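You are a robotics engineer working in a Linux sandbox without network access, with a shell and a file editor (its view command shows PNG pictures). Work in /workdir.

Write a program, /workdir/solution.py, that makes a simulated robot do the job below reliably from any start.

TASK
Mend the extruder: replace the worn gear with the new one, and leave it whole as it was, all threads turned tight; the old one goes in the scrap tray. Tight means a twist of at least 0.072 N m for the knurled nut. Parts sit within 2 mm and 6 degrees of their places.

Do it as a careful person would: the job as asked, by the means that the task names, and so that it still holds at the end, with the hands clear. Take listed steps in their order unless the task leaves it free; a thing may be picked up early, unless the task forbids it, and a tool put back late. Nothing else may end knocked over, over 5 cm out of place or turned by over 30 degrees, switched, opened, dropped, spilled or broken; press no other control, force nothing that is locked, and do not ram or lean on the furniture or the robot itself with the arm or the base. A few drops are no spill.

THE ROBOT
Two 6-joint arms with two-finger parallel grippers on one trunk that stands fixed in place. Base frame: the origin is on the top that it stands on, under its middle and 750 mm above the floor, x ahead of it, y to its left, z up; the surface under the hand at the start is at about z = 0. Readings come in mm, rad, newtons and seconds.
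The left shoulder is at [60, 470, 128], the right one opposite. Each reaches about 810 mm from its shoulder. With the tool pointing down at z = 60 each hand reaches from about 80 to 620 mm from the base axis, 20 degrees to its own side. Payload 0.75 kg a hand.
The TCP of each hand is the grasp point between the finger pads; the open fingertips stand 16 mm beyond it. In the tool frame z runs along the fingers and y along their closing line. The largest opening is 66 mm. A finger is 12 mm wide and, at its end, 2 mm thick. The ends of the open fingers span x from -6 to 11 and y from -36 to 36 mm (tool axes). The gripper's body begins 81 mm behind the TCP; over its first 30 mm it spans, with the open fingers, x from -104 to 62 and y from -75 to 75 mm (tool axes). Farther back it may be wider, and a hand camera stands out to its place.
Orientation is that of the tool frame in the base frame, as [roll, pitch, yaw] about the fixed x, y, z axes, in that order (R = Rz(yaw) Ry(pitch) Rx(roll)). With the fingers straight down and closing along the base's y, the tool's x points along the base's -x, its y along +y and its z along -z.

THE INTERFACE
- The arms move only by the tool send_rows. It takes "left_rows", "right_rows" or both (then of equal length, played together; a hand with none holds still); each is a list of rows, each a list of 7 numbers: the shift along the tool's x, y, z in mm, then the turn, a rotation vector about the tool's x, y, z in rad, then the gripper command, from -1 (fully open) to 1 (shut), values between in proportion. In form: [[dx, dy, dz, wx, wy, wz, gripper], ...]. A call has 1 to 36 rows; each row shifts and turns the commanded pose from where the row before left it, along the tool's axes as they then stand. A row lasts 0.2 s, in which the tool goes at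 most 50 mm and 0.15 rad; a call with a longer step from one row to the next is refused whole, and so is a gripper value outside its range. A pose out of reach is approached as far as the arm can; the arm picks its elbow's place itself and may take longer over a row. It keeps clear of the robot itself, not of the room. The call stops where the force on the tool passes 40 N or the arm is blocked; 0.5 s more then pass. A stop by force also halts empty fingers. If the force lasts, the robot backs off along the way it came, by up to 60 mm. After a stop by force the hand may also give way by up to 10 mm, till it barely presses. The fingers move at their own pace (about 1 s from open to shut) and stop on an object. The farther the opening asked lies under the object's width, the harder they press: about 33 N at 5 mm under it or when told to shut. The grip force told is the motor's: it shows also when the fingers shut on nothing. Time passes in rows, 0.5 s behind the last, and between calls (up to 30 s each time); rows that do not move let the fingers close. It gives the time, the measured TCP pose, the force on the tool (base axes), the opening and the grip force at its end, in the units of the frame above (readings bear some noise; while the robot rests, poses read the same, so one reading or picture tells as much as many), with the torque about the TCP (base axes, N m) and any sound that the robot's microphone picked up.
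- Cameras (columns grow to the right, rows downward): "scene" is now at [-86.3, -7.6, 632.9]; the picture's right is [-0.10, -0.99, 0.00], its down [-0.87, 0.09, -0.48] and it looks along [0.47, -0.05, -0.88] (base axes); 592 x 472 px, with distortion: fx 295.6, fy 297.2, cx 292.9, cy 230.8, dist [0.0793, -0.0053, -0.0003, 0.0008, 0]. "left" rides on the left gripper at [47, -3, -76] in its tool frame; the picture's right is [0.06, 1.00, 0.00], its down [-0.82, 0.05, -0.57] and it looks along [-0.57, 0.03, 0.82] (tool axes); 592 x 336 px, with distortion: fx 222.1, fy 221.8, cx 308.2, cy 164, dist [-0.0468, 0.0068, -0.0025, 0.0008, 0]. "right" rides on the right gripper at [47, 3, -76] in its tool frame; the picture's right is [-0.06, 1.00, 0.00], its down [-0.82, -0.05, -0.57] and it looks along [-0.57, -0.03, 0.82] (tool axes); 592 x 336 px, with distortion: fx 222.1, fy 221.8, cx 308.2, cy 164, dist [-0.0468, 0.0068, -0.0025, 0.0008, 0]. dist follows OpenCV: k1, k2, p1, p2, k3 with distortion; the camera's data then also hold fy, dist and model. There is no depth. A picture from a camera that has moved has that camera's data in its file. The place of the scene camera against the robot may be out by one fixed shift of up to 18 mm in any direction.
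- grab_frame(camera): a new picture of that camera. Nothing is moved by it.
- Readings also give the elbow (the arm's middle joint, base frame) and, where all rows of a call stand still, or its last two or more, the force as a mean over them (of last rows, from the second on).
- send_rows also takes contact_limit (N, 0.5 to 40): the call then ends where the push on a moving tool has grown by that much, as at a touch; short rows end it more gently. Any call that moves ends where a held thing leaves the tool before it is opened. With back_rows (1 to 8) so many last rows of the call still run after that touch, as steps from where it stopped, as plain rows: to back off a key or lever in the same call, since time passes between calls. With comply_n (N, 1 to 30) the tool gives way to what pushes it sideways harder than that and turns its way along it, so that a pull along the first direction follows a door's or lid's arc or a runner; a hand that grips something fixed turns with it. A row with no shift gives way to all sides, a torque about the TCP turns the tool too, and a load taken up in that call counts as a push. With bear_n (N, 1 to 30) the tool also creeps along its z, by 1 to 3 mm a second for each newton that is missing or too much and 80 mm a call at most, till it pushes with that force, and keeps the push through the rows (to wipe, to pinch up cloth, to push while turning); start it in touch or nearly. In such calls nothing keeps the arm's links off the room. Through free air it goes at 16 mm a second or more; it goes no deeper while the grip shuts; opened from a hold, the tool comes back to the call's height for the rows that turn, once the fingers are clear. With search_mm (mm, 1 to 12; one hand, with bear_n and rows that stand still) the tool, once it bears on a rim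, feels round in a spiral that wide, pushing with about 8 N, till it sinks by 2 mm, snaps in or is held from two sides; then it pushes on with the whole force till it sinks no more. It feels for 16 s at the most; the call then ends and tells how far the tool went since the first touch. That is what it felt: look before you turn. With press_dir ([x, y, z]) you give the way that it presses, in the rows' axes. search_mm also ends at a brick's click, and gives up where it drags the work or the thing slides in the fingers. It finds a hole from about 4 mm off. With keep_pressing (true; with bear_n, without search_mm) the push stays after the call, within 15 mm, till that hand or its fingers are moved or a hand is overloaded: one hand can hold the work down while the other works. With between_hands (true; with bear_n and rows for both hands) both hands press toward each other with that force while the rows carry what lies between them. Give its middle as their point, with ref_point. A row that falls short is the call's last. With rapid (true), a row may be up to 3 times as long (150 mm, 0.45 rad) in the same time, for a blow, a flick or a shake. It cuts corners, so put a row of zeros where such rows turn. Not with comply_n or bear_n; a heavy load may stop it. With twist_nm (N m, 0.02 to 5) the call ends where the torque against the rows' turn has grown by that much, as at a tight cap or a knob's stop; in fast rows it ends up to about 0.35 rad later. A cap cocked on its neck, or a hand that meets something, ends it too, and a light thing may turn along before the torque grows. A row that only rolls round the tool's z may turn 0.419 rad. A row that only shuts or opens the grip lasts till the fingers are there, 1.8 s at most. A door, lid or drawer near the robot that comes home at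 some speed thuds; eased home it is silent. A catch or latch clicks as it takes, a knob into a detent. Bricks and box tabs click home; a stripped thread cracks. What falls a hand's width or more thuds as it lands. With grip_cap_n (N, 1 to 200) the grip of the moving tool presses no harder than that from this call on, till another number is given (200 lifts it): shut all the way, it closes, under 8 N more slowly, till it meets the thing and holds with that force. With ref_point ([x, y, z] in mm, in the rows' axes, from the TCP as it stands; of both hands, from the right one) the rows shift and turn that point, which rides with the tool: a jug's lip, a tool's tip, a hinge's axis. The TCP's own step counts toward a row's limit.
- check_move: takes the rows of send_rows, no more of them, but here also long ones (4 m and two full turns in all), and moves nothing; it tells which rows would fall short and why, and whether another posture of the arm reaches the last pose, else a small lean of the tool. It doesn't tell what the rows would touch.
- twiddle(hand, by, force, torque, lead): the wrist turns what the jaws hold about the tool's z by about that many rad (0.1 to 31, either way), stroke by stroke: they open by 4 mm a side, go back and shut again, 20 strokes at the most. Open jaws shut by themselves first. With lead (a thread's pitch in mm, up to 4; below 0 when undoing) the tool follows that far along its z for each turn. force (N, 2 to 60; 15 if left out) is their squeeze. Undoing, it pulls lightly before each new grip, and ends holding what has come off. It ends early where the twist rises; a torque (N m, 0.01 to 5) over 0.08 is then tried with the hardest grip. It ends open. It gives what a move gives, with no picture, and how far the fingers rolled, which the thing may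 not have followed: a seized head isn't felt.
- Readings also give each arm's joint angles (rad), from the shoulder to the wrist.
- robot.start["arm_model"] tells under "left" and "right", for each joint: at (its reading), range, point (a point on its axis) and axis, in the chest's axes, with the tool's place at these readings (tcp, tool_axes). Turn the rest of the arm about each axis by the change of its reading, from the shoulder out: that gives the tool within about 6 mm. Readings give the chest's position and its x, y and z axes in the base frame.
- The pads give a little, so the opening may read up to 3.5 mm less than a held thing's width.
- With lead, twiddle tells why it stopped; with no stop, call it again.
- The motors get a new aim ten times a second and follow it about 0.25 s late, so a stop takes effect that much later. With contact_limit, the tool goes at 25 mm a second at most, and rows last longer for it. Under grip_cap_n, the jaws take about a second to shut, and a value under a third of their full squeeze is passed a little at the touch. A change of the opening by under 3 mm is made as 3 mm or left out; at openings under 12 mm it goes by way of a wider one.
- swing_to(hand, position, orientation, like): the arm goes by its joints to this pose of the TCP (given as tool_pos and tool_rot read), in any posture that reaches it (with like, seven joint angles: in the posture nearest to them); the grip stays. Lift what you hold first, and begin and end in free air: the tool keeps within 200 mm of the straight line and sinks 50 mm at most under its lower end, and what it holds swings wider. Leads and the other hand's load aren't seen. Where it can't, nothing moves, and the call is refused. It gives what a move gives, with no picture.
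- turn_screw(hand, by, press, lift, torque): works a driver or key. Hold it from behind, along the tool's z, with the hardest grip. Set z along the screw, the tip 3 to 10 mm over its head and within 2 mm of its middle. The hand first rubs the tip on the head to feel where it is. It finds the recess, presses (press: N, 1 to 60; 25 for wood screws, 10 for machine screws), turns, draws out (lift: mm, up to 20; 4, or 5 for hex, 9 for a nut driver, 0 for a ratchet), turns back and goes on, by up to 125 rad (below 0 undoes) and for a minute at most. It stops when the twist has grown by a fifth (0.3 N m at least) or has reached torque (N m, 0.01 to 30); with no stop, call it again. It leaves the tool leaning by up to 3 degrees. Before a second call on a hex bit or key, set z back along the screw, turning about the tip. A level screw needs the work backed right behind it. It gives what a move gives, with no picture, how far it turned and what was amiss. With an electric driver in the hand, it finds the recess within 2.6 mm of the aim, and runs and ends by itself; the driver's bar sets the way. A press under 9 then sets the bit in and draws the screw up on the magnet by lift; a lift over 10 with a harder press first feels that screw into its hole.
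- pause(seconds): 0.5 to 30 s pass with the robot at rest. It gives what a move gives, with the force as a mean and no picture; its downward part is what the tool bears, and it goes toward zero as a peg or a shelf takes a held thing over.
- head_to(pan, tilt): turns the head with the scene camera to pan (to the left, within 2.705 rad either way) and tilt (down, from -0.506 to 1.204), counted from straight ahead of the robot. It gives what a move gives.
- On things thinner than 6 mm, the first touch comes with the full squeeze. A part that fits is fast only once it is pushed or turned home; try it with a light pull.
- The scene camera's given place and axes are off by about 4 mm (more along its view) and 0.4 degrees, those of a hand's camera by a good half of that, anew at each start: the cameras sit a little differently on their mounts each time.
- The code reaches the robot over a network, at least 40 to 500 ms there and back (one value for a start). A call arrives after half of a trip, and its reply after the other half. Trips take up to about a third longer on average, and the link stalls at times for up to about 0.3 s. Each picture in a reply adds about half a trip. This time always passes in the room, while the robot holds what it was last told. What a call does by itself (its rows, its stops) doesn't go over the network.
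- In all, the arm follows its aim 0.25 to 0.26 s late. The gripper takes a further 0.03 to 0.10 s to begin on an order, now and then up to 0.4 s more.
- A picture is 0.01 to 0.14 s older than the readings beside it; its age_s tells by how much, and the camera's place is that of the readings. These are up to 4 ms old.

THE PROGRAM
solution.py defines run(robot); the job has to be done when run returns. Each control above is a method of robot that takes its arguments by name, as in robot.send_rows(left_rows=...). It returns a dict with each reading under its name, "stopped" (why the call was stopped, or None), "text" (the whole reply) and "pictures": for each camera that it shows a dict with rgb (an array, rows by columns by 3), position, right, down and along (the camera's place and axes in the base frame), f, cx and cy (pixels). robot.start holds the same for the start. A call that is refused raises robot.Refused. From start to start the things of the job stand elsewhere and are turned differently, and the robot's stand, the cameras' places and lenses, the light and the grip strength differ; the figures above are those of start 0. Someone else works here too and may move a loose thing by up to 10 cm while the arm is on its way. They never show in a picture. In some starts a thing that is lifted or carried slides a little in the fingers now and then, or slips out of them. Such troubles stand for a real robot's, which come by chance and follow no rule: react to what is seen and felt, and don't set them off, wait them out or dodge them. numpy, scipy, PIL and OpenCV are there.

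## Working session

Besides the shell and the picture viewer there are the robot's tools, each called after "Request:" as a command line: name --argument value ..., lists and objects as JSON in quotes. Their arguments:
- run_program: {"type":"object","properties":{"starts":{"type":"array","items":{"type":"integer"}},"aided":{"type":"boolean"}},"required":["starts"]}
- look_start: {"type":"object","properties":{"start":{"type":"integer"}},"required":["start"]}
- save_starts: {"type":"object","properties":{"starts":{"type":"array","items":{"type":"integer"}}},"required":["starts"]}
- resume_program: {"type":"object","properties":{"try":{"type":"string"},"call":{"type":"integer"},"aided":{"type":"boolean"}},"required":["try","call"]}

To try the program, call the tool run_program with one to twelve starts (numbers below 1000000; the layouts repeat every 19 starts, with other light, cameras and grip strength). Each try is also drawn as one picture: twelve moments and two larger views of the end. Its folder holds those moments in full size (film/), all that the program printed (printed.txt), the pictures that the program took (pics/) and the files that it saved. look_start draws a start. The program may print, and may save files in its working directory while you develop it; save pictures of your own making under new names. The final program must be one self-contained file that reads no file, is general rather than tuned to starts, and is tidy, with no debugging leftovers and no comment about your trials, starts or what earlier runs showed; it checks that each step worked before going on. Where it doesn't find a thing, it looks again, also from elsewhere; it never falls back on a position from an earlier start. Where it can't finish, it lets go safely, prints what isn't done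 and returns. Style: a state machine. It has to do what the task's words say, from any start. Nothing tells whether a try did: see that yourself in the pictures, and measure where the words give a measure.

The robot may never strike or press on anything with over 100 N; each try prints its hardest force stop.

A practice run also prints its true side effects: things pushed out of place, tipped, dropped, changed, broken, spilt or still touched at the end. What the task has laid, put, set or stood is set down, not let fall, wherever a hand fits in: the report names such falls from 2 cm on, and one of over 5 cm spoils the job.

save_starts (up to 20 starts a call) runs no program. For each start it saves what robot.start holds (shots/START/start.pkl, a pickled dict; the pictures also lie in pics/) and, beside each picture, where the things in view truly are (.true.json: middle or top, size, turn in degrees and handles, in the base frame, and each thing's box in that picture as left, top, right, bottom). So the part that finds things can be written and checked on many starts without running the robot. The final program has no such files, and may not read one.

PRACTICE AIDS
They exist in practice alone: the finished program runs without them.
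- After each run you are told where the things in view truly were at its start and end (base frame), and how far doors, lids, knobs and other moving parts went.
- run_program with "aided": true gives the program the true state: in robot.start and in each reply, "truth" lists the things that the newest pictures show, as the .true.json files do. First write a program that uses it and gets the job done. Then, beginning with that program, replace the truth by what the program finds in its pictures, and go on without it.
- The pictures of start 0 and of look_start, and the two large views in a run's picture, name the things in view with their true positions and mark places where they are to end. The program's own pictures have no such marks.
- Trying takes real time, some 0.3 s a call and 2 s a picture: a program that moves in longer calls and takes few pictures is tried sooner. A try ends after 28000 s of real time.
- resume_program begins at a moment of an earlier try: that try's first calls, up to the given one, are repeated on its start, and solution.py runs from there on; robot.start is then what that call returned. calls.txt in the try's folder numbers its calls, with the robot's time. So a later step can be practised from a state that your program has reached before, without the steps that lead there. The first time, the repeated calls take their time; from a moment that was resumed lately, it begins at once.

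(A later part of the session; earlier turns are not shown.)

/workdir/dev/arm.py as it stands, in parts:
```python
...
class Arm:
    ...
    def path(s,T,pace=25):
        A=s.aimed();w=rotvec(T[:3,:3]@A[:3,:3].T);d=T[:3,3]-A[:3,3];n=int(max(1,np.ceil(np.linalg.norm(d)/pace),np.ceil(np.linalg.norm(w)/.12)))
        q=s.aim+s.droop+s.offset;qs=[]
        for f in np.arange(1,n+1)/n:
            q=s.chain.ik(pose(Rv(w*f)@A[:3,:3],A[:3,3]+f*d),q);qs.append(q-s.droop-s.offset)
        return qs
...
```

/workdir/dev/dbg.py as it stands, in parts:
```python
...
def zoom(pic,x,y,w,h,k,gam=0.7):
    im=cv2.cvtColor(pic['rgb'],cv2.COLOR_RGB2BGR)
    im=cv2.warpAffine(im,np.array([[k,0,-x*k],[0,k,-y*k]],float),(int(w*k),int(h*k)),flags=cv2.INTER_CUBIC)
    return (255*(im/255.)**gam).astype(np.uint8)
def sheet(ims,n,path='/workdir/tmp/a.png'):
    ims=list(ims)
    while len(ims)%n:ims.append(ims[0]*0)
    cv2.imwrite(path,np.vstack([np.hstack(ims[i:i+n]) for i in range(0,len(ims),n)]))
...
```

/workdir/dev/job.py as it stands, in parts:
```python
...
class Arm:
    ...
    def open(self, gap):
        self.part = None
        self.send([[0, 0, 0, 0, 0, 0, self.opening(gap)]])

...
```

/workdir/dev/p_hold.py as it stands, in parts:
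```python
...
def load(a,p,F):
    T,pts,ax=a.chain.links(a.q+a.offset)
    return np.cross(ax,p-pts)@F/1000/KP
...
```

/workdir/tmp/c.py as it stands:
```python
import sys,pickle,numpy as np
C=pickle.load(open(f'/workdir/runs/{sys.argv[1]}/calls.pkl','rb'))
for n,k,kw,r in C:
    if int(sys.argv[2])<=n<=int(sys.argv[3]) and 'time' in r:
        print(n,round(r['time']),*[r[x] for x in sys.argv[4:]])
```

```bash
cd /workdir; grep -v "settle\|STATE" runs/027_start26/say.txt | cut -c1-300; python - <<'E'
import sys;sys.path.insert(0,'/workdir/dev')
from dbg import *
L=pickle.load(open('runs/027_start26/log.pkl','rb'))
sheet([zoom(L[2]['picture'],200,170,220,166,4,.5)],1)
E
```

```text
[239 380s]  find v0 0.91 at [ 152.42 -179.08    0.4 ] 26.8 moved [0.46 3.73 0.61]
[240 383s]  plan 0.0 [15.5 15.5] [-105.02 -147.  ]
[245 391s]  find v1 0.86 at [ 150.51 -181.24    0.55] 27.3 moved [-2.48 -1.18  0.14]
[259 408s]  glide -20 False lag [ 1.4  -2.7  11.93] z 69.9 Fz [3.0, 5.2, 5.4, 6.8, 6.7, 6.5, 8.1]
[260 409s]  shut 7.6
[265 415s]  bear [ -0.52  -1.93 -22.  ] 5 moved [-0.84 -0.26  0.84] F [ 1.1  1.6 22.2]
[271 424s]  find v3 0.95 at [ 152.7  -178.75    0.52] 26.9 moved [0.28 0.18 0.73]
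[279 431s]  find v4 0.9 at [ 152.78 -178.98    0.53] 26.9 moved [ 0.05 -0.3   0.74]
[286 439s]  shut 16.7
[287 440s]  bear [0. 0. 0.] 1 moved [ 0. -0.  0.] F [0.1 1.  0.4]
[297 448s] RES (0, -3, 1.5) 79.96911896298747 [[  0.1   0.2   0.2   0.3   0.6   1.7   2.3   3.1   4.4]
 [ -7.7 -14.9 -17.5 -18.3 -18.7 -18.8 -20.2 -20.9 -20.9]] [('extruder', [146.0, -178.0, 46.0], 27.0, 0), ('worn gear', [146.0, -178.0, 63.0], 28.0, 0)] 16.7 [1.8, -3.0, 20.5] [149.8, -154.4, 70.2]
[298 449s]  bear [0. 0. 0.] 1 moved [ 0.1 -0.1  0.2] F [-0.5  1.3 -0.3]
[302 452s]  find v5 0.93 at [ 152.41 -179.28    0.42] 26.7 moved [-0.26 -0.21  0.62]
[310 460s]  glide -9 False lag [0.49 1.4  2.18] z 76.1 Fz [1.7, 0.6, 5.8, 11.5]
[311 461s]  shut 16.7
[313 463s] HEARD pop
[316 466s]  bear [0. 0. 0.] 5 moved [-0.31  0.1   0.17] F [ 3.6 -1.7  0.3]
[322 470s] RES (-9, -2, 1.5) 75.8524186781982 [[ 1.6  3.2  3.7  3.8  5.4]
 [-4.1 -3.4 -3.8 -4.6 -4.9]] [('extruder', [146.0, -178.0, 46.0], 27.0, 0), ('worn gear', [146.0, -178.0, 69.0], 27.0, 1)] 16.7 [1.0, -1.8, 19.7] [149.9, -154.5, 70.2]
[327 475s]  bear [0. 0. 0.] 5 moved [ 0.08 -0.1  -0.43] F [1.5 1.7 0.7]
[331 478s]  find v6 0.85 at [ 152.86 -179.06    0.37] 26.6 moved [0.37 0.11 0.57]
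[335 482s]  glide -9 False lag [-0.49 -1.49 -0.82] z 76.0 Fz [2.2, 8.2]
[336 483s]  shut 16.7
[340 487s]  bear [0. 0. 0.] 4 moved [ 0.54  0.09 -0.09] F [-1.9 -0.5  1.2]
[344 490s] RES (-9, 1, 1.5) 75.60034901199452 [[ 1.2  2.2  4.9]
 [-3.8 -3.4 -2.8]] [('extruder', [146.0, -178.0, 46.0], 27.0, 0), ('worn gear', [146.0, -178.0, 69.0], 26.0, 0)] 16.7 [1.3, -2.2, 20.6] [149.9, -154.5, 70.1]
[346 492s]  bear [0. 0. 0.] 2 moved [0.03 0.09 0.1 ] F [ 1.  -0.3  0.6]
[350 495s]  find v7 0.84 at [ 152.61 -178.94    0.64] 26.7 moved [-0.22  0.11  0.84]
[360 504s]  glide -9 True lag [0.5  0.88 0.36] z 71.5 Fz [1.5, 1.6, 0.1, 1.8, 2.0, 1.0]
[361 505s]  shut 16.7
[363 507s]  bear [0. 0. 0.] 2 moved [-0.01  0.    0.1 ] F [ 0.3  1.5 -1.6]
[365 508s] RES (-9, -4, 4) 70.45319047192802 [[ 5.2]
 [-2.5]] [('extruder', [146.0, -178.0, 46.0], 27.0, 0), ('worn gear', [146.0, -178.0, 70.0], 26.0, 0)] 16.7 [1.5, -1.6, 19.7] [149.9, -154.5, 70.1]
[366 509s]  bear [0. 0. 0.] 1 moved [ 0.3 -0.1  0.3] F [ 1.1 -0.3 -1.7]
```

View /workdir/tmp/a.png

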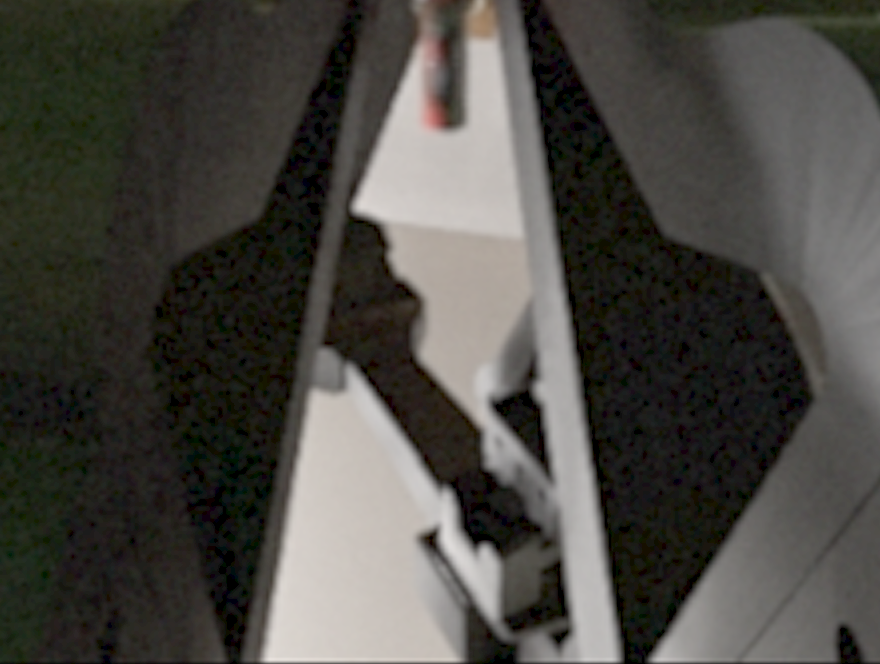

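```bash
cd /workdir; python tmp/c.py 027_start26 306 327 right_tool_pos right_contact_force right_moment right_finger_gap right_finger_force left_contact_force; python - <<'E'
import sys;sys.path.insert(0,'/workdir/dev')
from dbg import *
L=pickle.load(open('runs/027_start26/log.pkl','rb'))
for n,k,kw,r in pickle.load(open('runs/027_start26/calls.pkl','rb')):
    if 311<=n<=316:print(n,np.array(kw['right_rows']).sum(0),len(kw['right_rows']))
sheet([zoom(L[1]['picture'],255,110,110,110,5,.5),zoom(L[6]['picture'],250,60,110,110,5,.5)],2)
E
```

```text
306 457 [148.5, -186.4, 79.9] [-1.3, -0.8, -1.3] [0.05, 0.01, -0.01] 23.9 0.1 [1.6, -1.7, 20.2]
307 458 [149.0, -185.5, 78.6] [1.0, -0.1, 1.7] [-0.04, 0.06, -0.02] 23.9 0.0 [1.6, -2.2, 20.8]
308 458 [148.9, -185.7, 76.6] [0.2, 0.3, 0.6] [-0.06, 0.03, 0.0] 23.9 0.2 [0.7, -2.9, 19.9]
309 459 [149.3, -184.8, 75.7] [0.3, -0.3, 5.8] [0.0, 0.08, 0.0] 23.9 0.1 [1.7, -1.7, 19.9]
310 460 [149.3, -184.8, 75.7] [-0.4, -1.8, 11.5] [0.0, 0.14, 0.05] 23.9 0.4 [1.9, -2.4, 20.6]
311 461 [149.5, -184.8, 75.7] [-0.7, -3.1, 10.1] [0.02, 0.03, 0.05] 16.7 31.6 [2.0, -2.0, 20.5]
312 462 [149.4, -184.7, 75.8] [-0.1, -4.4, -4.7] [0.23, 0.04, 0.02] 16.7 31.6 [1.0, -0.8, 21.4]
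313 463 [149.6, -184.9, 75.9] [-2.0, 2.8, -2.3] [0.2, 0.03, 0.03] 16.7 32.3 [0.7, -2.9, 19.7]
314 464 [149.2, -184.8, 75.9] [3.4, -2.1, 1.5] [-0.04, -0.08, 0.05] 16.7 32.4 [1.4, -1.4, 20.1]
315 465 [149.6, -184.7, 75.9] [-3.7, 1.4, 2.3] [0.13, 0.19, -0.05] 16.7 31.5 [0.5, -2.9, 19.8]
316 466 [149.2, -184.7, 75.9] [3.6, -1.7, 0.3] [0.03, -0.12, 0.07] 16.7 32.0 [1.6, -2.3, 20.5]
317 467 [149.2, -184.6, 77.5] [2.4, 1.3, -4.1] [0.08, -0.1, -0.02] 16.7 32.0 [1.6, -2.2, 21.0]
318 468 [149.0, -184.5, 79.1] [2.7, 0.1, -3.4] [0.07, -0.06, -0.03] 16.7 31.9 [1.0, -1.5, 21.1]
319 468 [149.0, -184.5, 79.6] [3.3, 0.4, -3.8] [0.04, -0.08, -0.04] 16.7 32.4 [0.7, -2.9, 19.7]
320 469 [149.0, -184.6, 79.7] [2.6, 1.4, -4.6] [0.08, -0.1, -0.01] 16.7 32.1 [0.7, -3.1, 20.3]
321 470 [149.1, -184.7, 81.3] [3.3, 2.2, -4.9] [0.09, -0.07, -0.03] 16.7 32.5 [1.0, -1.8, 19.7]
323 471 [149.2, -184.7, 81.6] [3.5, 1.1, -2.2] [0.15, -0.12, -0.01] 16.7 32.0 [1.7, -2.6, 20.3]
324 472 [149.6, -184.7, 80.9] [-3.1, -1.9, 0.5] [0.14, 0.06, 0.0] 16.7 32.1 [0.7, -2.0, 20.2]
325 473 [149.2, -184.7, 80.9] [2.6, -0.3, 1.4] [0.13, -0.09, 0.06] 16.7 31.8 [1.1, -2.9, 20.1]
326 474 [149.4, -184.8, 80.9] [-2.1, 1.1, -1.6] [0.06, 0.06, -0.02] 16.7 31.9 [0.5, -1.9, 20.9]
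327 475 [149.2, -184.8, 80.9] [1.5, 1.7, 0.7] [0.01, -0.09, -0.01] 16.7 31.3 [2.3, -1.9, 20.1]
311 [0. 0. 0. 0. 0. 0. 1.] 1
312 [ 4.2   0.95 -6.98 -0.    0.02 -0.    1.  ] 1
313 [-6.25  2.74  2.96 -0.01 -0.03 -0.    1.  ] 1
314 [ 3.01 -8.04  0.19  0.02  0.01  0.    1.  ] 1
315 [-2.74 11.58 -0.5  -0.03 -0.01 -0.    1.  ] 1
316 [  3.06 -11.74  -1.15   0.03   0.01   0.     1.  ] 1
```

View /workdir/tmp/a.png

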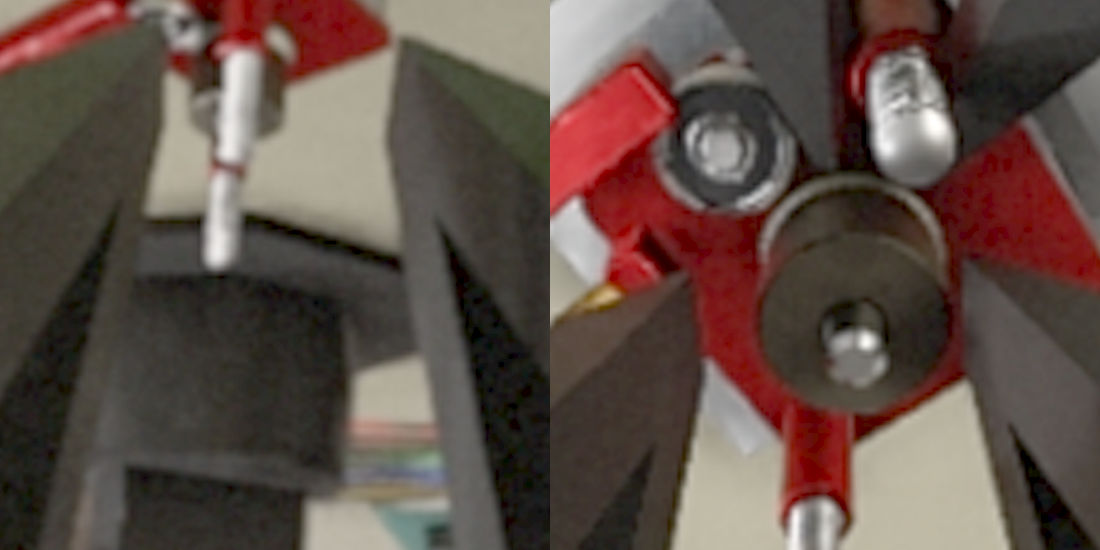

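```bash
cd /workdir; wc -l src/*.py; ls runs | tail -20
```

```text
   85 src/a_head.py
  119 src/b_shapes.py
  208 src/c_view.py
  361 src/d_arm.py
  459 src/e_job.py
 1232 total
014_start0
015_start0
016_start0
017_start0
018_start0
019_start0
020_start0
021_start10
021_start19
021_start29
021_start38
022_start19
023_start10
023_start19
024_start19
024_start21
024_start26
025_start26
026_start26
027_start26
```

```bash
cd /workdir; cat src/a_head.py src/b_shapes.py
```

```text
"""Mends the extruder: the worn gear is swapped for the new one and goes in the scrap tray.

The job is a state machine (class Job). Each state looks, acts, checks the outcome and names
the next state. Things are found by fitting small solid models to the edges in a picture.
Lengths are in mm, angles in rad, and a pose is a 4 x 4 matrix in the base frame.
"""
import cv2
import numpy as np
from scipy.optimize import least_squares
from scipy.spatial.transform import Rotation


class Trouble(Exception):
    """A step did not work out; the state that it belongs to may be tried again."""


class Slipped(Trouble):
    """The part has left the fingers."""


# ---------------------------------------------------------------- poses

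def turn(vector):
    return Rotation.from_rotvec(vector).as_matrix()


def rotvec(R):
    return Rotation.from_matrix(R).as_rotvec()


def pose(R=np.eye(3), p=(0, 0, 0)):
    T = np.eye(4)
    T[:3, :3], T[:3, 3] = R, p
    return T


def upright(p, yaw=0.0):
    return pose(turn([0, 0, yaw]), p)


def shift(x=0.0, y=0.0, z=0.0):
    return pose(p=(x, y, z))


def inv(T):
    return pose(T[:3, :3].T, -T[:3, :3].T @ T[:3, 3])


def app(T, points):
    return np.asarray(points) @ T[:3, :3].T + T[:3, 3]


def yaw_of(T):
    return np.arctan2(-T[0, 1], T[1, 1])


def wrap(angle):
    return (angle + np.pi) % (2 * np.pi) - np.pi


def unit(vectors):
    return vectors / np.maximum(np.linalg.norm(vectors, axis=-1, keepdims=True), 1e-9)


def apart(a, b):
    """Distance of two points on the bench."""
    return float(np.hypot(a[0] - b[0], a[1] - b[1]))


def nudged(T, x, centre):
    """T turned by x[:3] about its own point centre, and shifted by x[3:] along its own axes."""
    R = turn(x[:3])
    return T @ pose(R, x[3:] + centre - R @ centre)


def robust_fit(residuals, x, weights, spread, reach):
    """Gauss-Newton steps on six pose numbers; spread is their prior, reach the search range in px."""
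    for _ in range(3):
        r = residuals(x)
        J = np.array([(residuals(x + d) - r) / d.sum() for d in np.diag([1e-4] * 3 + [1e-2] * 3)]).T
        w = weights / (1 + (5 * r / reach) ** 2) / (reach / 3) ** 2
        x = x - np.linalg.solve(J.T @ (w[:, None] * J) + np.diag(spread ** -2.0), J.T @ (w * r) + x / spread ** 2)
    return x


# ---------------------------------------------------------------- shapes

class Solid:
    """An upright convex prism or cylinder. Paint 'any' hides things, but gives no edges itself."""

    def __init__(self, paint, z0, z1, outline=None, disc=None, wall=None, weight=1.0):
        self.paint, self.wall, self.weight = paint, wall or paint, weight
        self.z0, self.z1, self.disc = z0, z1, disc
        if disc is not None:
            a = np.arange(20) * np.pi / 10
            outline = np.array(disc[:2]) + 1.006 * disc[2] * np.c_[np.cos(a), np.sin(a)]
        self.outline = np.array(outline, float)
        along = unit(np.roll(self.outline, -1, 0) - self.outline)
        out = np.c_[along[:, 1], -along[:, 0]]
        walls = np.c_[out, np.zeros(len(out)), -(out * self.outline).sum(1)]
        self.planes = np.vstack([walls, [0, 0, 1, -z1], [0, 0, -1, z0]])
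        self.corners = np.vstack([np.c_[self.outline, np.full(len(out), z)] for z in (z0, z1)])

    def edges(self, eye):
        """Points on the edges as seen from eye, and the edges' directions there."""
        points, directions, lines = [], [], []
        if self.disc is None:
            uprights = self.outline
            for a, b in zip(self.outline, np.roll(self.outline, -1, 0)):
                lines += [(np.r_[a, z], np.r_[b, z]) for z in (self.z0, self.z1)]
        else:
            middle, radius = np.array(self.disc[:2], float), self.disc[2]
            a = np.linspace(0, 2 * np.pi, int(10 + 3 * radius), endpoint=False)
            for z in (self.z0, self.z1):
                points.append(np.c_[middle + radius * np.c_[np.cos(a), np.sin(a)], z + 0 * a])
                directions.append(np.c_[-np.sin(a), np.cos(a), 0 * a])
            d = eye[:2] - middle
            a = np.arctan2(d[1], d[0]) + np.array([1, -1]) * np.arccos(radius / max(np.hypot(*d), radius))
            uprights = middle + radius * np.c_[np.cos(a), np.sin(a)]
        lines += [(np.r_[u, self.z0], np.r_[u, self.z1]) for u in uprights]
        for a, b in lines:
            n = max(1, int(np.linalg.norm(b - a) / 2.2))
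            points.append(np.linspace(a, b, n + 2)[1:-1])
            directions.append(np.tile(unit(b - a), (n, 1)))
        return np.vstack(points), np.vstack(directions)


def box(x0, x1, y0, y1, cut=0.0):
    if not cut:
        return [[x0, y0], [x1, y0], [x1, y1], [x0, y1]]
    return [[x0 + cut, y0], [x1 - cut, y0], [x1, y0 + cut], [x1, y1 - cut],
            [x1 - cut, y1], [x0 + cut, y1], [x0, y1 - cut], [x0, y0 + cut]]


def square(half, cut):
    return box(-half, half, -half, half, cut)


# The extruder's frame stands on the bench under the shaft, x along the foot's long side.
STUDS = (np.array([15.5, 15.5]), np.array([-15.5, -15.5]))
STUD_TIP = 91.0
SHAFT_TIP = 81.0
GEAR_SEAT = 54.0
COVER_SEAT = 73.2
NUT_SEAT = 82.2
THREAD_LENGTH = 4.5
THREAD_PITCH = 0.8
TRAY_FLOOR = 4.0


def spot_on(paint, z, x, y, radius):
    return Solid(paint, z - 0.1, z + 0.05, disc=(x, y, radius))


def nut_shape(x=0.0, y=0.0, z=0.0):
    return [Solid('dark', z, z + 14.3, disc=(x, y, 8.5)), spot_on('brass', z + 14.3, x, y, 4.4)]


def new_gear_shape(x=0.0, y=0.0, z=0.0):
    return [Solid('brass', z + 0.5, z + 18, disc=(x, y, 8.87), wall='sheen'), spot_on('hole', z + 18, x, y, 2.7)]


def worn_gear_shape(x=0.0, y=0.0, z=0.0):
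    return [Solid('grey', z + 0.5, z + 18, disc=(x, y, 8.87))]


def cover_shape(x=0.0, y=0.0, z=0.0):
    plate = Solid('red', z + 0.3, z + 8.8, np.array(square(20.8, 2)) + [x, y])
    return [plate] + [spot_on('hole', z + 8.8, x + u, y + v, 2.7) for u, v in ((0, 0), *STUDS)]


def body_shape():
    """The extruder without the parts that come off."""
    solids = [Solid('steel', 0, 10.3, box(-45, 45, -35, 35), wall='shade', weight=0.5),
              Solid('steel', 10.3, 18, square(26, 1.5), weight=0),
              Solid('steel', 18, 50.5, square(21, 4), weight=0),
              Solid('red', 50.5, 53.3, square(20.9, 1.8)),
              Solid('red', 55.8, 61.5, box(-43.2, -5.8, 22, 28.1), weight=0.5),
              Solid('bright', 56, 61, disc=(-3, 17, 6.45), weight=0.5),
              Solid('any', 53.3, 62, box(-33, -15, 3, 13), weight=0),
              Solid('any', 53.3, SHAFT_TIP, disc=(0, 0, 3.2), weight=0)]
    for x, y in STUDS:
        solids += [Solid('red', 53.3, COVER_SEAT, disc=(x, y, 4.05)),
                   Solid('bright', COVER_SEAT, STUD_TIP - 1, disc=(x, y, 2.5), weight=0.5)]
    return solids


SCRAP_SHAPE = [Solid('red', 0, 20, box(-50, 50, -45, 45, 3))]


def first_hits(solids, eye, rays):
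    """For the rays eye + t * ray: the face met first (2k: top of solid k, 2k + 1: its wall, -1: none), and t."""
    face, depth = np.full(len(rays), -1), np.full(len(rays), np.inf)
    for k, solid in enumerate(solids):
        slope = rays @ solid.planes[:, :3].T
        slope[np.abs(slope) < 1e-9] = 1e-9
        t = -(solid.planes[:, :3] @ eye + solid.planes[:, 3]) / slope
        entries = np.where(slope < 0, t, 0)
        enter, leave = entries.max(1), np.where(slope > 0, t, np.inf).min(1)
        hit = (enter < leave) & (enter < depth)
        face[hit], depth[hit] = 2 * k + (entries[hit, -2] < enter[hit]), enter[hit]
    return face, depth
```

```bash
cd /workdir; cat src/c_view.py
```

```text
# ---------------------------------------------------------------- pictures

# The open part of the bench lies between its front edge, the row of equipment and the arms' feet.
BENCH_FRONT, BACK_ROW, BENCH_SIDE = -60, 300, 370

# The direction in RGB along which a paint stands out; where two meet, the later one counts.
TINTS = {'grey': unit(np.array([-1.0, -1, -1])), 'dark': unit(np.array([-1.0, -1, -1])),
         'brass': unit(np.array([0.8, 0.3, -1])), 'red': unit(np.array([1, -0.5, -0.5]))}

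# How far a fit may stray from its guess: turns about x, y, z, then shifts.
FREE = np.array([0.1, 0.1, 1, 50, 50, 50])
LEVEL = np.array([0.004, 0.004, 1, 50, 50, 0.6])
STANDING = np.array([0.003, 0.003, 1, 50, 50, 2.0])


def ramp(values, low, high):
    return np.clip((values - low) / (high - low), 0, 1).astype(np.float32)


def bench_grid(step, z=0.0):
    """Points all over the open part of the bench."""
    x, y = np.mgrid[BENCH_FRONT:BACK_ROW:step, -BENCH_SIDE:BENCH_SIDE:step]
    return np.stack([x, y, z + 0 * x], -1).astype(float)


class View:
    """A picture and the pose of its camera; balance is the gain on each colour that makes the bench grey."""

    def __init__(self, picture, camera, balance=None):
        self.picture, self.camera = picture, camera
        self.size = np.array(picture['rgb'].shape[1::-1])
        self.hidden = np.zeros(picture['rgb'].shape[:2], np.uint8)
        self.balance = self.bench_balance() if balance is None else balance
        self.rgb = np.float32(picture['rgb'] * self.balance)
        r, g, b = self.rgb.transpose(2, 0, 1)
        light = self.rgb.max(2) / np.percentile(self.rgb.max(2), 75)
        red = ramp((r - np.maximum(g, b)) / (r + 25), 0.2, 0.35)
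        dark = ramp(light, 0.7, 0.5) * (1 - red)
        brass = ramp((g - b) / (g + 25), 0.1, 0.22) * ramp(r / (g + 1), 0.88, 0.97) * ramp(light, 0.35, 0.5) * (1 - red)
        green = ramp((g - np.maximum(r, b)) / (g + 25), 0.08, 0.16)
        self.like = {'red': red, 'dark': dark, 'grey': dark, 'brass': brass, 'green': green}

    def bench_balance(self):
        colours = self.sample(self.picture['rgb'], self.project(bench_grid(10))).reshape(-1, 3)
        value = colours.max(1)
        pale = colours[(value > 70) & (colours.min(1) > 0.6 * value)]
        bench = np.median(pale, 0) if len(pale) > 50 else np.ones(3)
        return bench[1] / bench

    def project(self, points, T=np.eye(4)):
        """Pixels of points that are given in the frame T."""
        pic, P = self.picture, app(inv(self.camera) @ T, points)
        x, y = (np.clip(P[..., k] / np.maximum(P[..., 2], 1), -2.5, 2.5) for k in (0, 1))
        k1, k2, p1, p2, k3 = pic['dist']
        r = x * x + y * y
        gain = 1 + r * (k1 + r * (k2 + r * k3))
        return np.stack([pic['f'] * (x * gain + 2 * p1 * x * y + p2 * (r + 2 * x * x)) + pic['cx'],
                         pic['fy'] * (y * gain + p1 * (r + 2 * y * y) + 2 * p2 * x * y) + pic['cy']], -1)

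    def point_at(self, pixel, z):
        """The point at height z that shows at this pixel."""
        pic = self.picture
        K = np.array([[pic['f'], 0, pic['cx']], [0, pic['fy'], pic['cy']], [0, 0, 1]])
        flat = cv2.undistortPoints(np.array([[pixel]], float), K, np.array(pic['dist'], float)).ravel()
        ray = self.camera[:3, :3] @ np.r_[flat, 1]
        return self.camera[:3, 3] + ray * (z - self.camera[2, 3]) / ray[2]

    def sample(self, image, pixels):
        pixels = pixels.astype(np.float32)
        return cv2.remap(image, pixels[..., 0], pixels[..., 1], cv2.INTER_LINEAR)

    def fill(self, image, points, T, value):
        hull = cv2.convexHull(np.int32(self.project(points, T) * 8))
        cv2.fillConvexPoly(image, hull, value, cv2.LINE_8, 3)

    def hide(self, points, T):
        """Leaves out of all fits what lies behind the hull of these points."""
        self.fill(self.hidden, points, T, 1)

    def patches(self, paint, z, smallest, largest):
        """Middles of the patches of a paint at height z over the open bench, the largest first; areas in mm^2."""
        grid = bench_grid(2, z)
        seen = self.sample(self.like[paint] * (1 - self.hidden), self.project(grid))
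        seen = cv2.morphologyEx(np.uint8(seen > 0.35), cv2.MORPH_CLOSE, np.ones((3, 3), np.uint8))
        count, labels, stats, _ = cv2.connectedComponentsWithStats(seen)
        areas = 4 * stats[:, cv2.CC_STAT_AREA]
        return [grid[labels == k].mean(0) * [1, 1, 0] for k in sorted(range(1, count), key=lambda k: -areas[k])
                if smallest < areas[k] < largest]

    def free_room(self):
        """Points on the bench, how far the bare bench or tray floor runs on round each, and which are on the tray."""
        grid = bench_grid(2)
        pixels = self.project(grid)
        shade = np.log(cv2.GaussianBlur(self.sample(self.rgb, pixels), (0, 0), 1) + 20)
        rough = np.hypot(*np.gradient(shade, axis=(0, 1))).max(2)
        other = self.like['red'] + self.like['brass'] + self.hidden
        bare = (rough < 0.045) & (self.sample(other, pixels) < 0.5) & (shade.max(2) > np.median(shade.max(2)) - 0.6)
        room = 2 * cv2.distanceTransform(np.pad(np.uint8(bare), 1), cv2.DIST_L2, 5)[1:-1, 1:-1]
        return grid, room, self.sample(self.like['green'], pixels) > 0.5

    def borders(self, solids, T):
        """The model's visible borders between two paints: points, pixels, normals, tints and weights."""
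        eye = app(inv(T), self.camera[:3, 3])
        edges = [solid.edges(eye) for solid in solids]
        owner = np.concatenate([[k] * len(points) for k, (points, _) in enumerate(edges)])
        P, along = (np.vstack(column) for column in zip(*edges))
        rays, pixels = P - eye, self.project(P, T)
        distance, across = np.linalg.norm(rays, axis=1), np.cross(along, rays)
        weights = np.array([solid.weight for solid in solids])[owner]
        column, row = np.clip(pixels, 0, self.size - 1).astype(int).T
        keep = ((pixels > 4) & (pixels < self.size - 5)).all(1) & (self.hidden[row, column] == 0)
        keep &= (weights > 0) & (np.linalg.norm(across, axis=1) > 0.15 * distance)
        P, along, rays, pixels, distance, across, weights, owner = (
            a[keep] for a in (P, along, rays, pixels, distance, unit(across), weights, owner))
        paints = np.array([paint for solid in solids for paint in (solid.paint, solid.wall)] + ['ground'])
        keep, own, sides = np.ones(len(P), bool), np.zeros(len(P), bool), []
        for sign in (1, -1):
            near, t = first_hits(solids, eye, rays + sign * 0.15 * across)
            far, _ = first_hits(solids, eye, rays + sign * across * (1.5 * distance / self.picture['f'])[:, None])
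            keep &= ((t - 1) * distance > -1) & ((paints[near] == paints[far]) | (paints[near] == 'shade'))
            own |= near // 2 == owner
            sides.append(paints[near])
        sides = np.array(sides)
        keep &= own & (sides[0] != sides[1]) & (sides != 'any').all(0) & ~np.isin(sides, ['shade', 'ground']).all(0)
        tints = np.zeros((len(P), 3))
        for paint, tint in TINTS.items():
            tints[sides[0] == paint], tints[sides[1] == paint] = tint, -tint
        normals = unit(self.project(P + 0.1 * along, T) - pixels)[:, ::-1] * [1, -1]
        normals *= np.sign(((self.project(P + 0.1 * across, T) - pixels) * normals).sum(1))[:, None]
        return P[keep], pixels[keep], normals[keep], tints[keep], weights[keep]

    def edges_near(self, pixels, normals, tints, reach):
        """The best edge along each normal within reach px, and its strength from 0 to 1."""
        s = np.arange(-reach - 1, reach + 1.01, 0.5)
        profile = 0
        for aside in (-0.8, 0, 0.8):
            at = (pixels + aside * normals[:, ::-1] * [-1, 1])[:, None] + s[:, None] * normals[:, None]
            at = at.astype(np.float32)
            profile += cv2.remap(self.rgb, at[..., 0], at[..., 1], cv2.INTER_CUBIC, borderMode=cv2.BORDER_REPLICATE) / 3
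        change = profile[:, 2:] - profile[:, :-2]
        slope = np.where(tints.any(1)[:, None], (change * tints[:, None]).sum(2), np.linalg.norm(change, axis=2))
        before, here, after, s = slope[:, :-2], slope[:, 1:-1], slope[:, 2:], s[2:-2]
        peak = (here >= after) & (here > before) & (here > 4)
        merit = peak * np.sqrt(np.clip(here, 0, 80)) * np.exp(-0.5 * (s / (0.8 * reach)) ** 2)
        best, found = (np.arange(len(pixels)), merit.argmax(1)), merit.max(1) > 0
        bend = np.minimum(before[best] - 2 * here[best] + after[best], -1e-6)
        offset = np.where(found, s[best[1]] + 0.25 * (before[best] - after[best]) / bend, 0)
        return pixels + offset[:, None] * normals, found * np.sqrt(np.clip(here[best] / 25, 0, 1))

    def fit(self, solids, guess, spread, reaches=(6, 4, 3, 2, 2)):
        """The pose near guess at which the model lies on the picture's edges, and the share of it that does."""
        centre, x, T = np.array([0, 0, max(solid.z1 for solid in solids) - 10]), np.zeros(6), guess
        for reach in reaches:
            P, pixels, normals, tints, weights = self.borders(solids, T)
            if len(P) < 12:
                return guess, 0.0
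            seen, strength = self.edges_near(pixels, normals, tints, reach)

            def residuals(x):
                return ((self.project(P, nudged(guess, x, centre)) - seen) * normals).sum(1)

            x = robust_fit(residuals, x, strength * weights, spread, reach)
            T = nudged(guess, x, centre)
        return T, float(weights[(strength > 0) & (np.abs(residuals(x)) < 0.8)].sum() / weights.sum())

    def match(self, solids, guess, radius, count=1):
        """The places within radius of guess where the model's colours show best: (merit, pose) each."""
        paints = sorted({solid.paint for solid in solids} & set(self.like))
        labels = np.zeros(self.rgb.shape[:2], np.uint8)
        for solid in sorted(solids, key=lambda solid: solid.z1):
            self.fill(labels, solid.corners, guess, paints.index(solid.paint) + 1 if solid.paint in paints else 0)
        if not labels.any():
            return []
        top = app(guess, [0, 0, max(solid.z1 for solid in solids if solid.paint in paints)])
        scale = self.picture['f'] / np.linalg.norm(top - self.camera[:3, 3])
        reach, rim = int(radius * scale) + 2, np.ones((2 * int(4 * scale) + 3,) * 2, np.uint8)
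        x, y, w, h = cv2.boundingRect(cv2.dilate(labels, rim))
        merit, total = np.zeros((2 * reach + 1,) * 2, np.float32), 0
        for k, paint in enumerate(paints):
            inside = np.uint8(labels[y:y + h, x:x + w] == k + 1)
            around = cv2.dilate(inside, rim) - inside
            if inside.any() and around.any():
                stencil = np.float32(inside / inside.sum() - around / around.sum())
                seen = np.pad(self.like[paint] * (1 - self.hidden), reach)[y:y + h + 2 * reach, x:x + w + 2 * reach]
                weight = np.sqrt(inside.sum()) * (0.5 if paint == 'dark' else 1)
                merit += weight * cv2.matchTemplate(seen, stencil, cv2.TM_CCORR)
                total += weight
        places = []
        for _ in range(count):
            _, best, _, at = cv2.minMaxLoc(merit / max(total, 1))
            there = self.point_at(self.project(top) + at - reach, top[2])
            places.append((best, pose(p=there - top) @ guess))
            cv2.circle(merit, at, len(rim), 0, -1)
        return places

    def find(self, solids, guesses, radius, spread, tries=4):
        """The best fit of the model within radius of any of the guesses: pose and share."""
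        count = -(-tries // len(guesses)) if radius > 25 else 1
        places = sorted((place for guess in guesses for place in self.match(solids, guess, radius, count)),
                        key=lambda place: -place[0])
        best = guesses[0], 0.0
        for merit, T in places[:tries]:
            if merit > 0.2:
                for _, closer in self.match(solids, T, 8):
                    best = max(best, self.fit(solids, closer, spread), key=lambda fit: fit[1])
        return best
```

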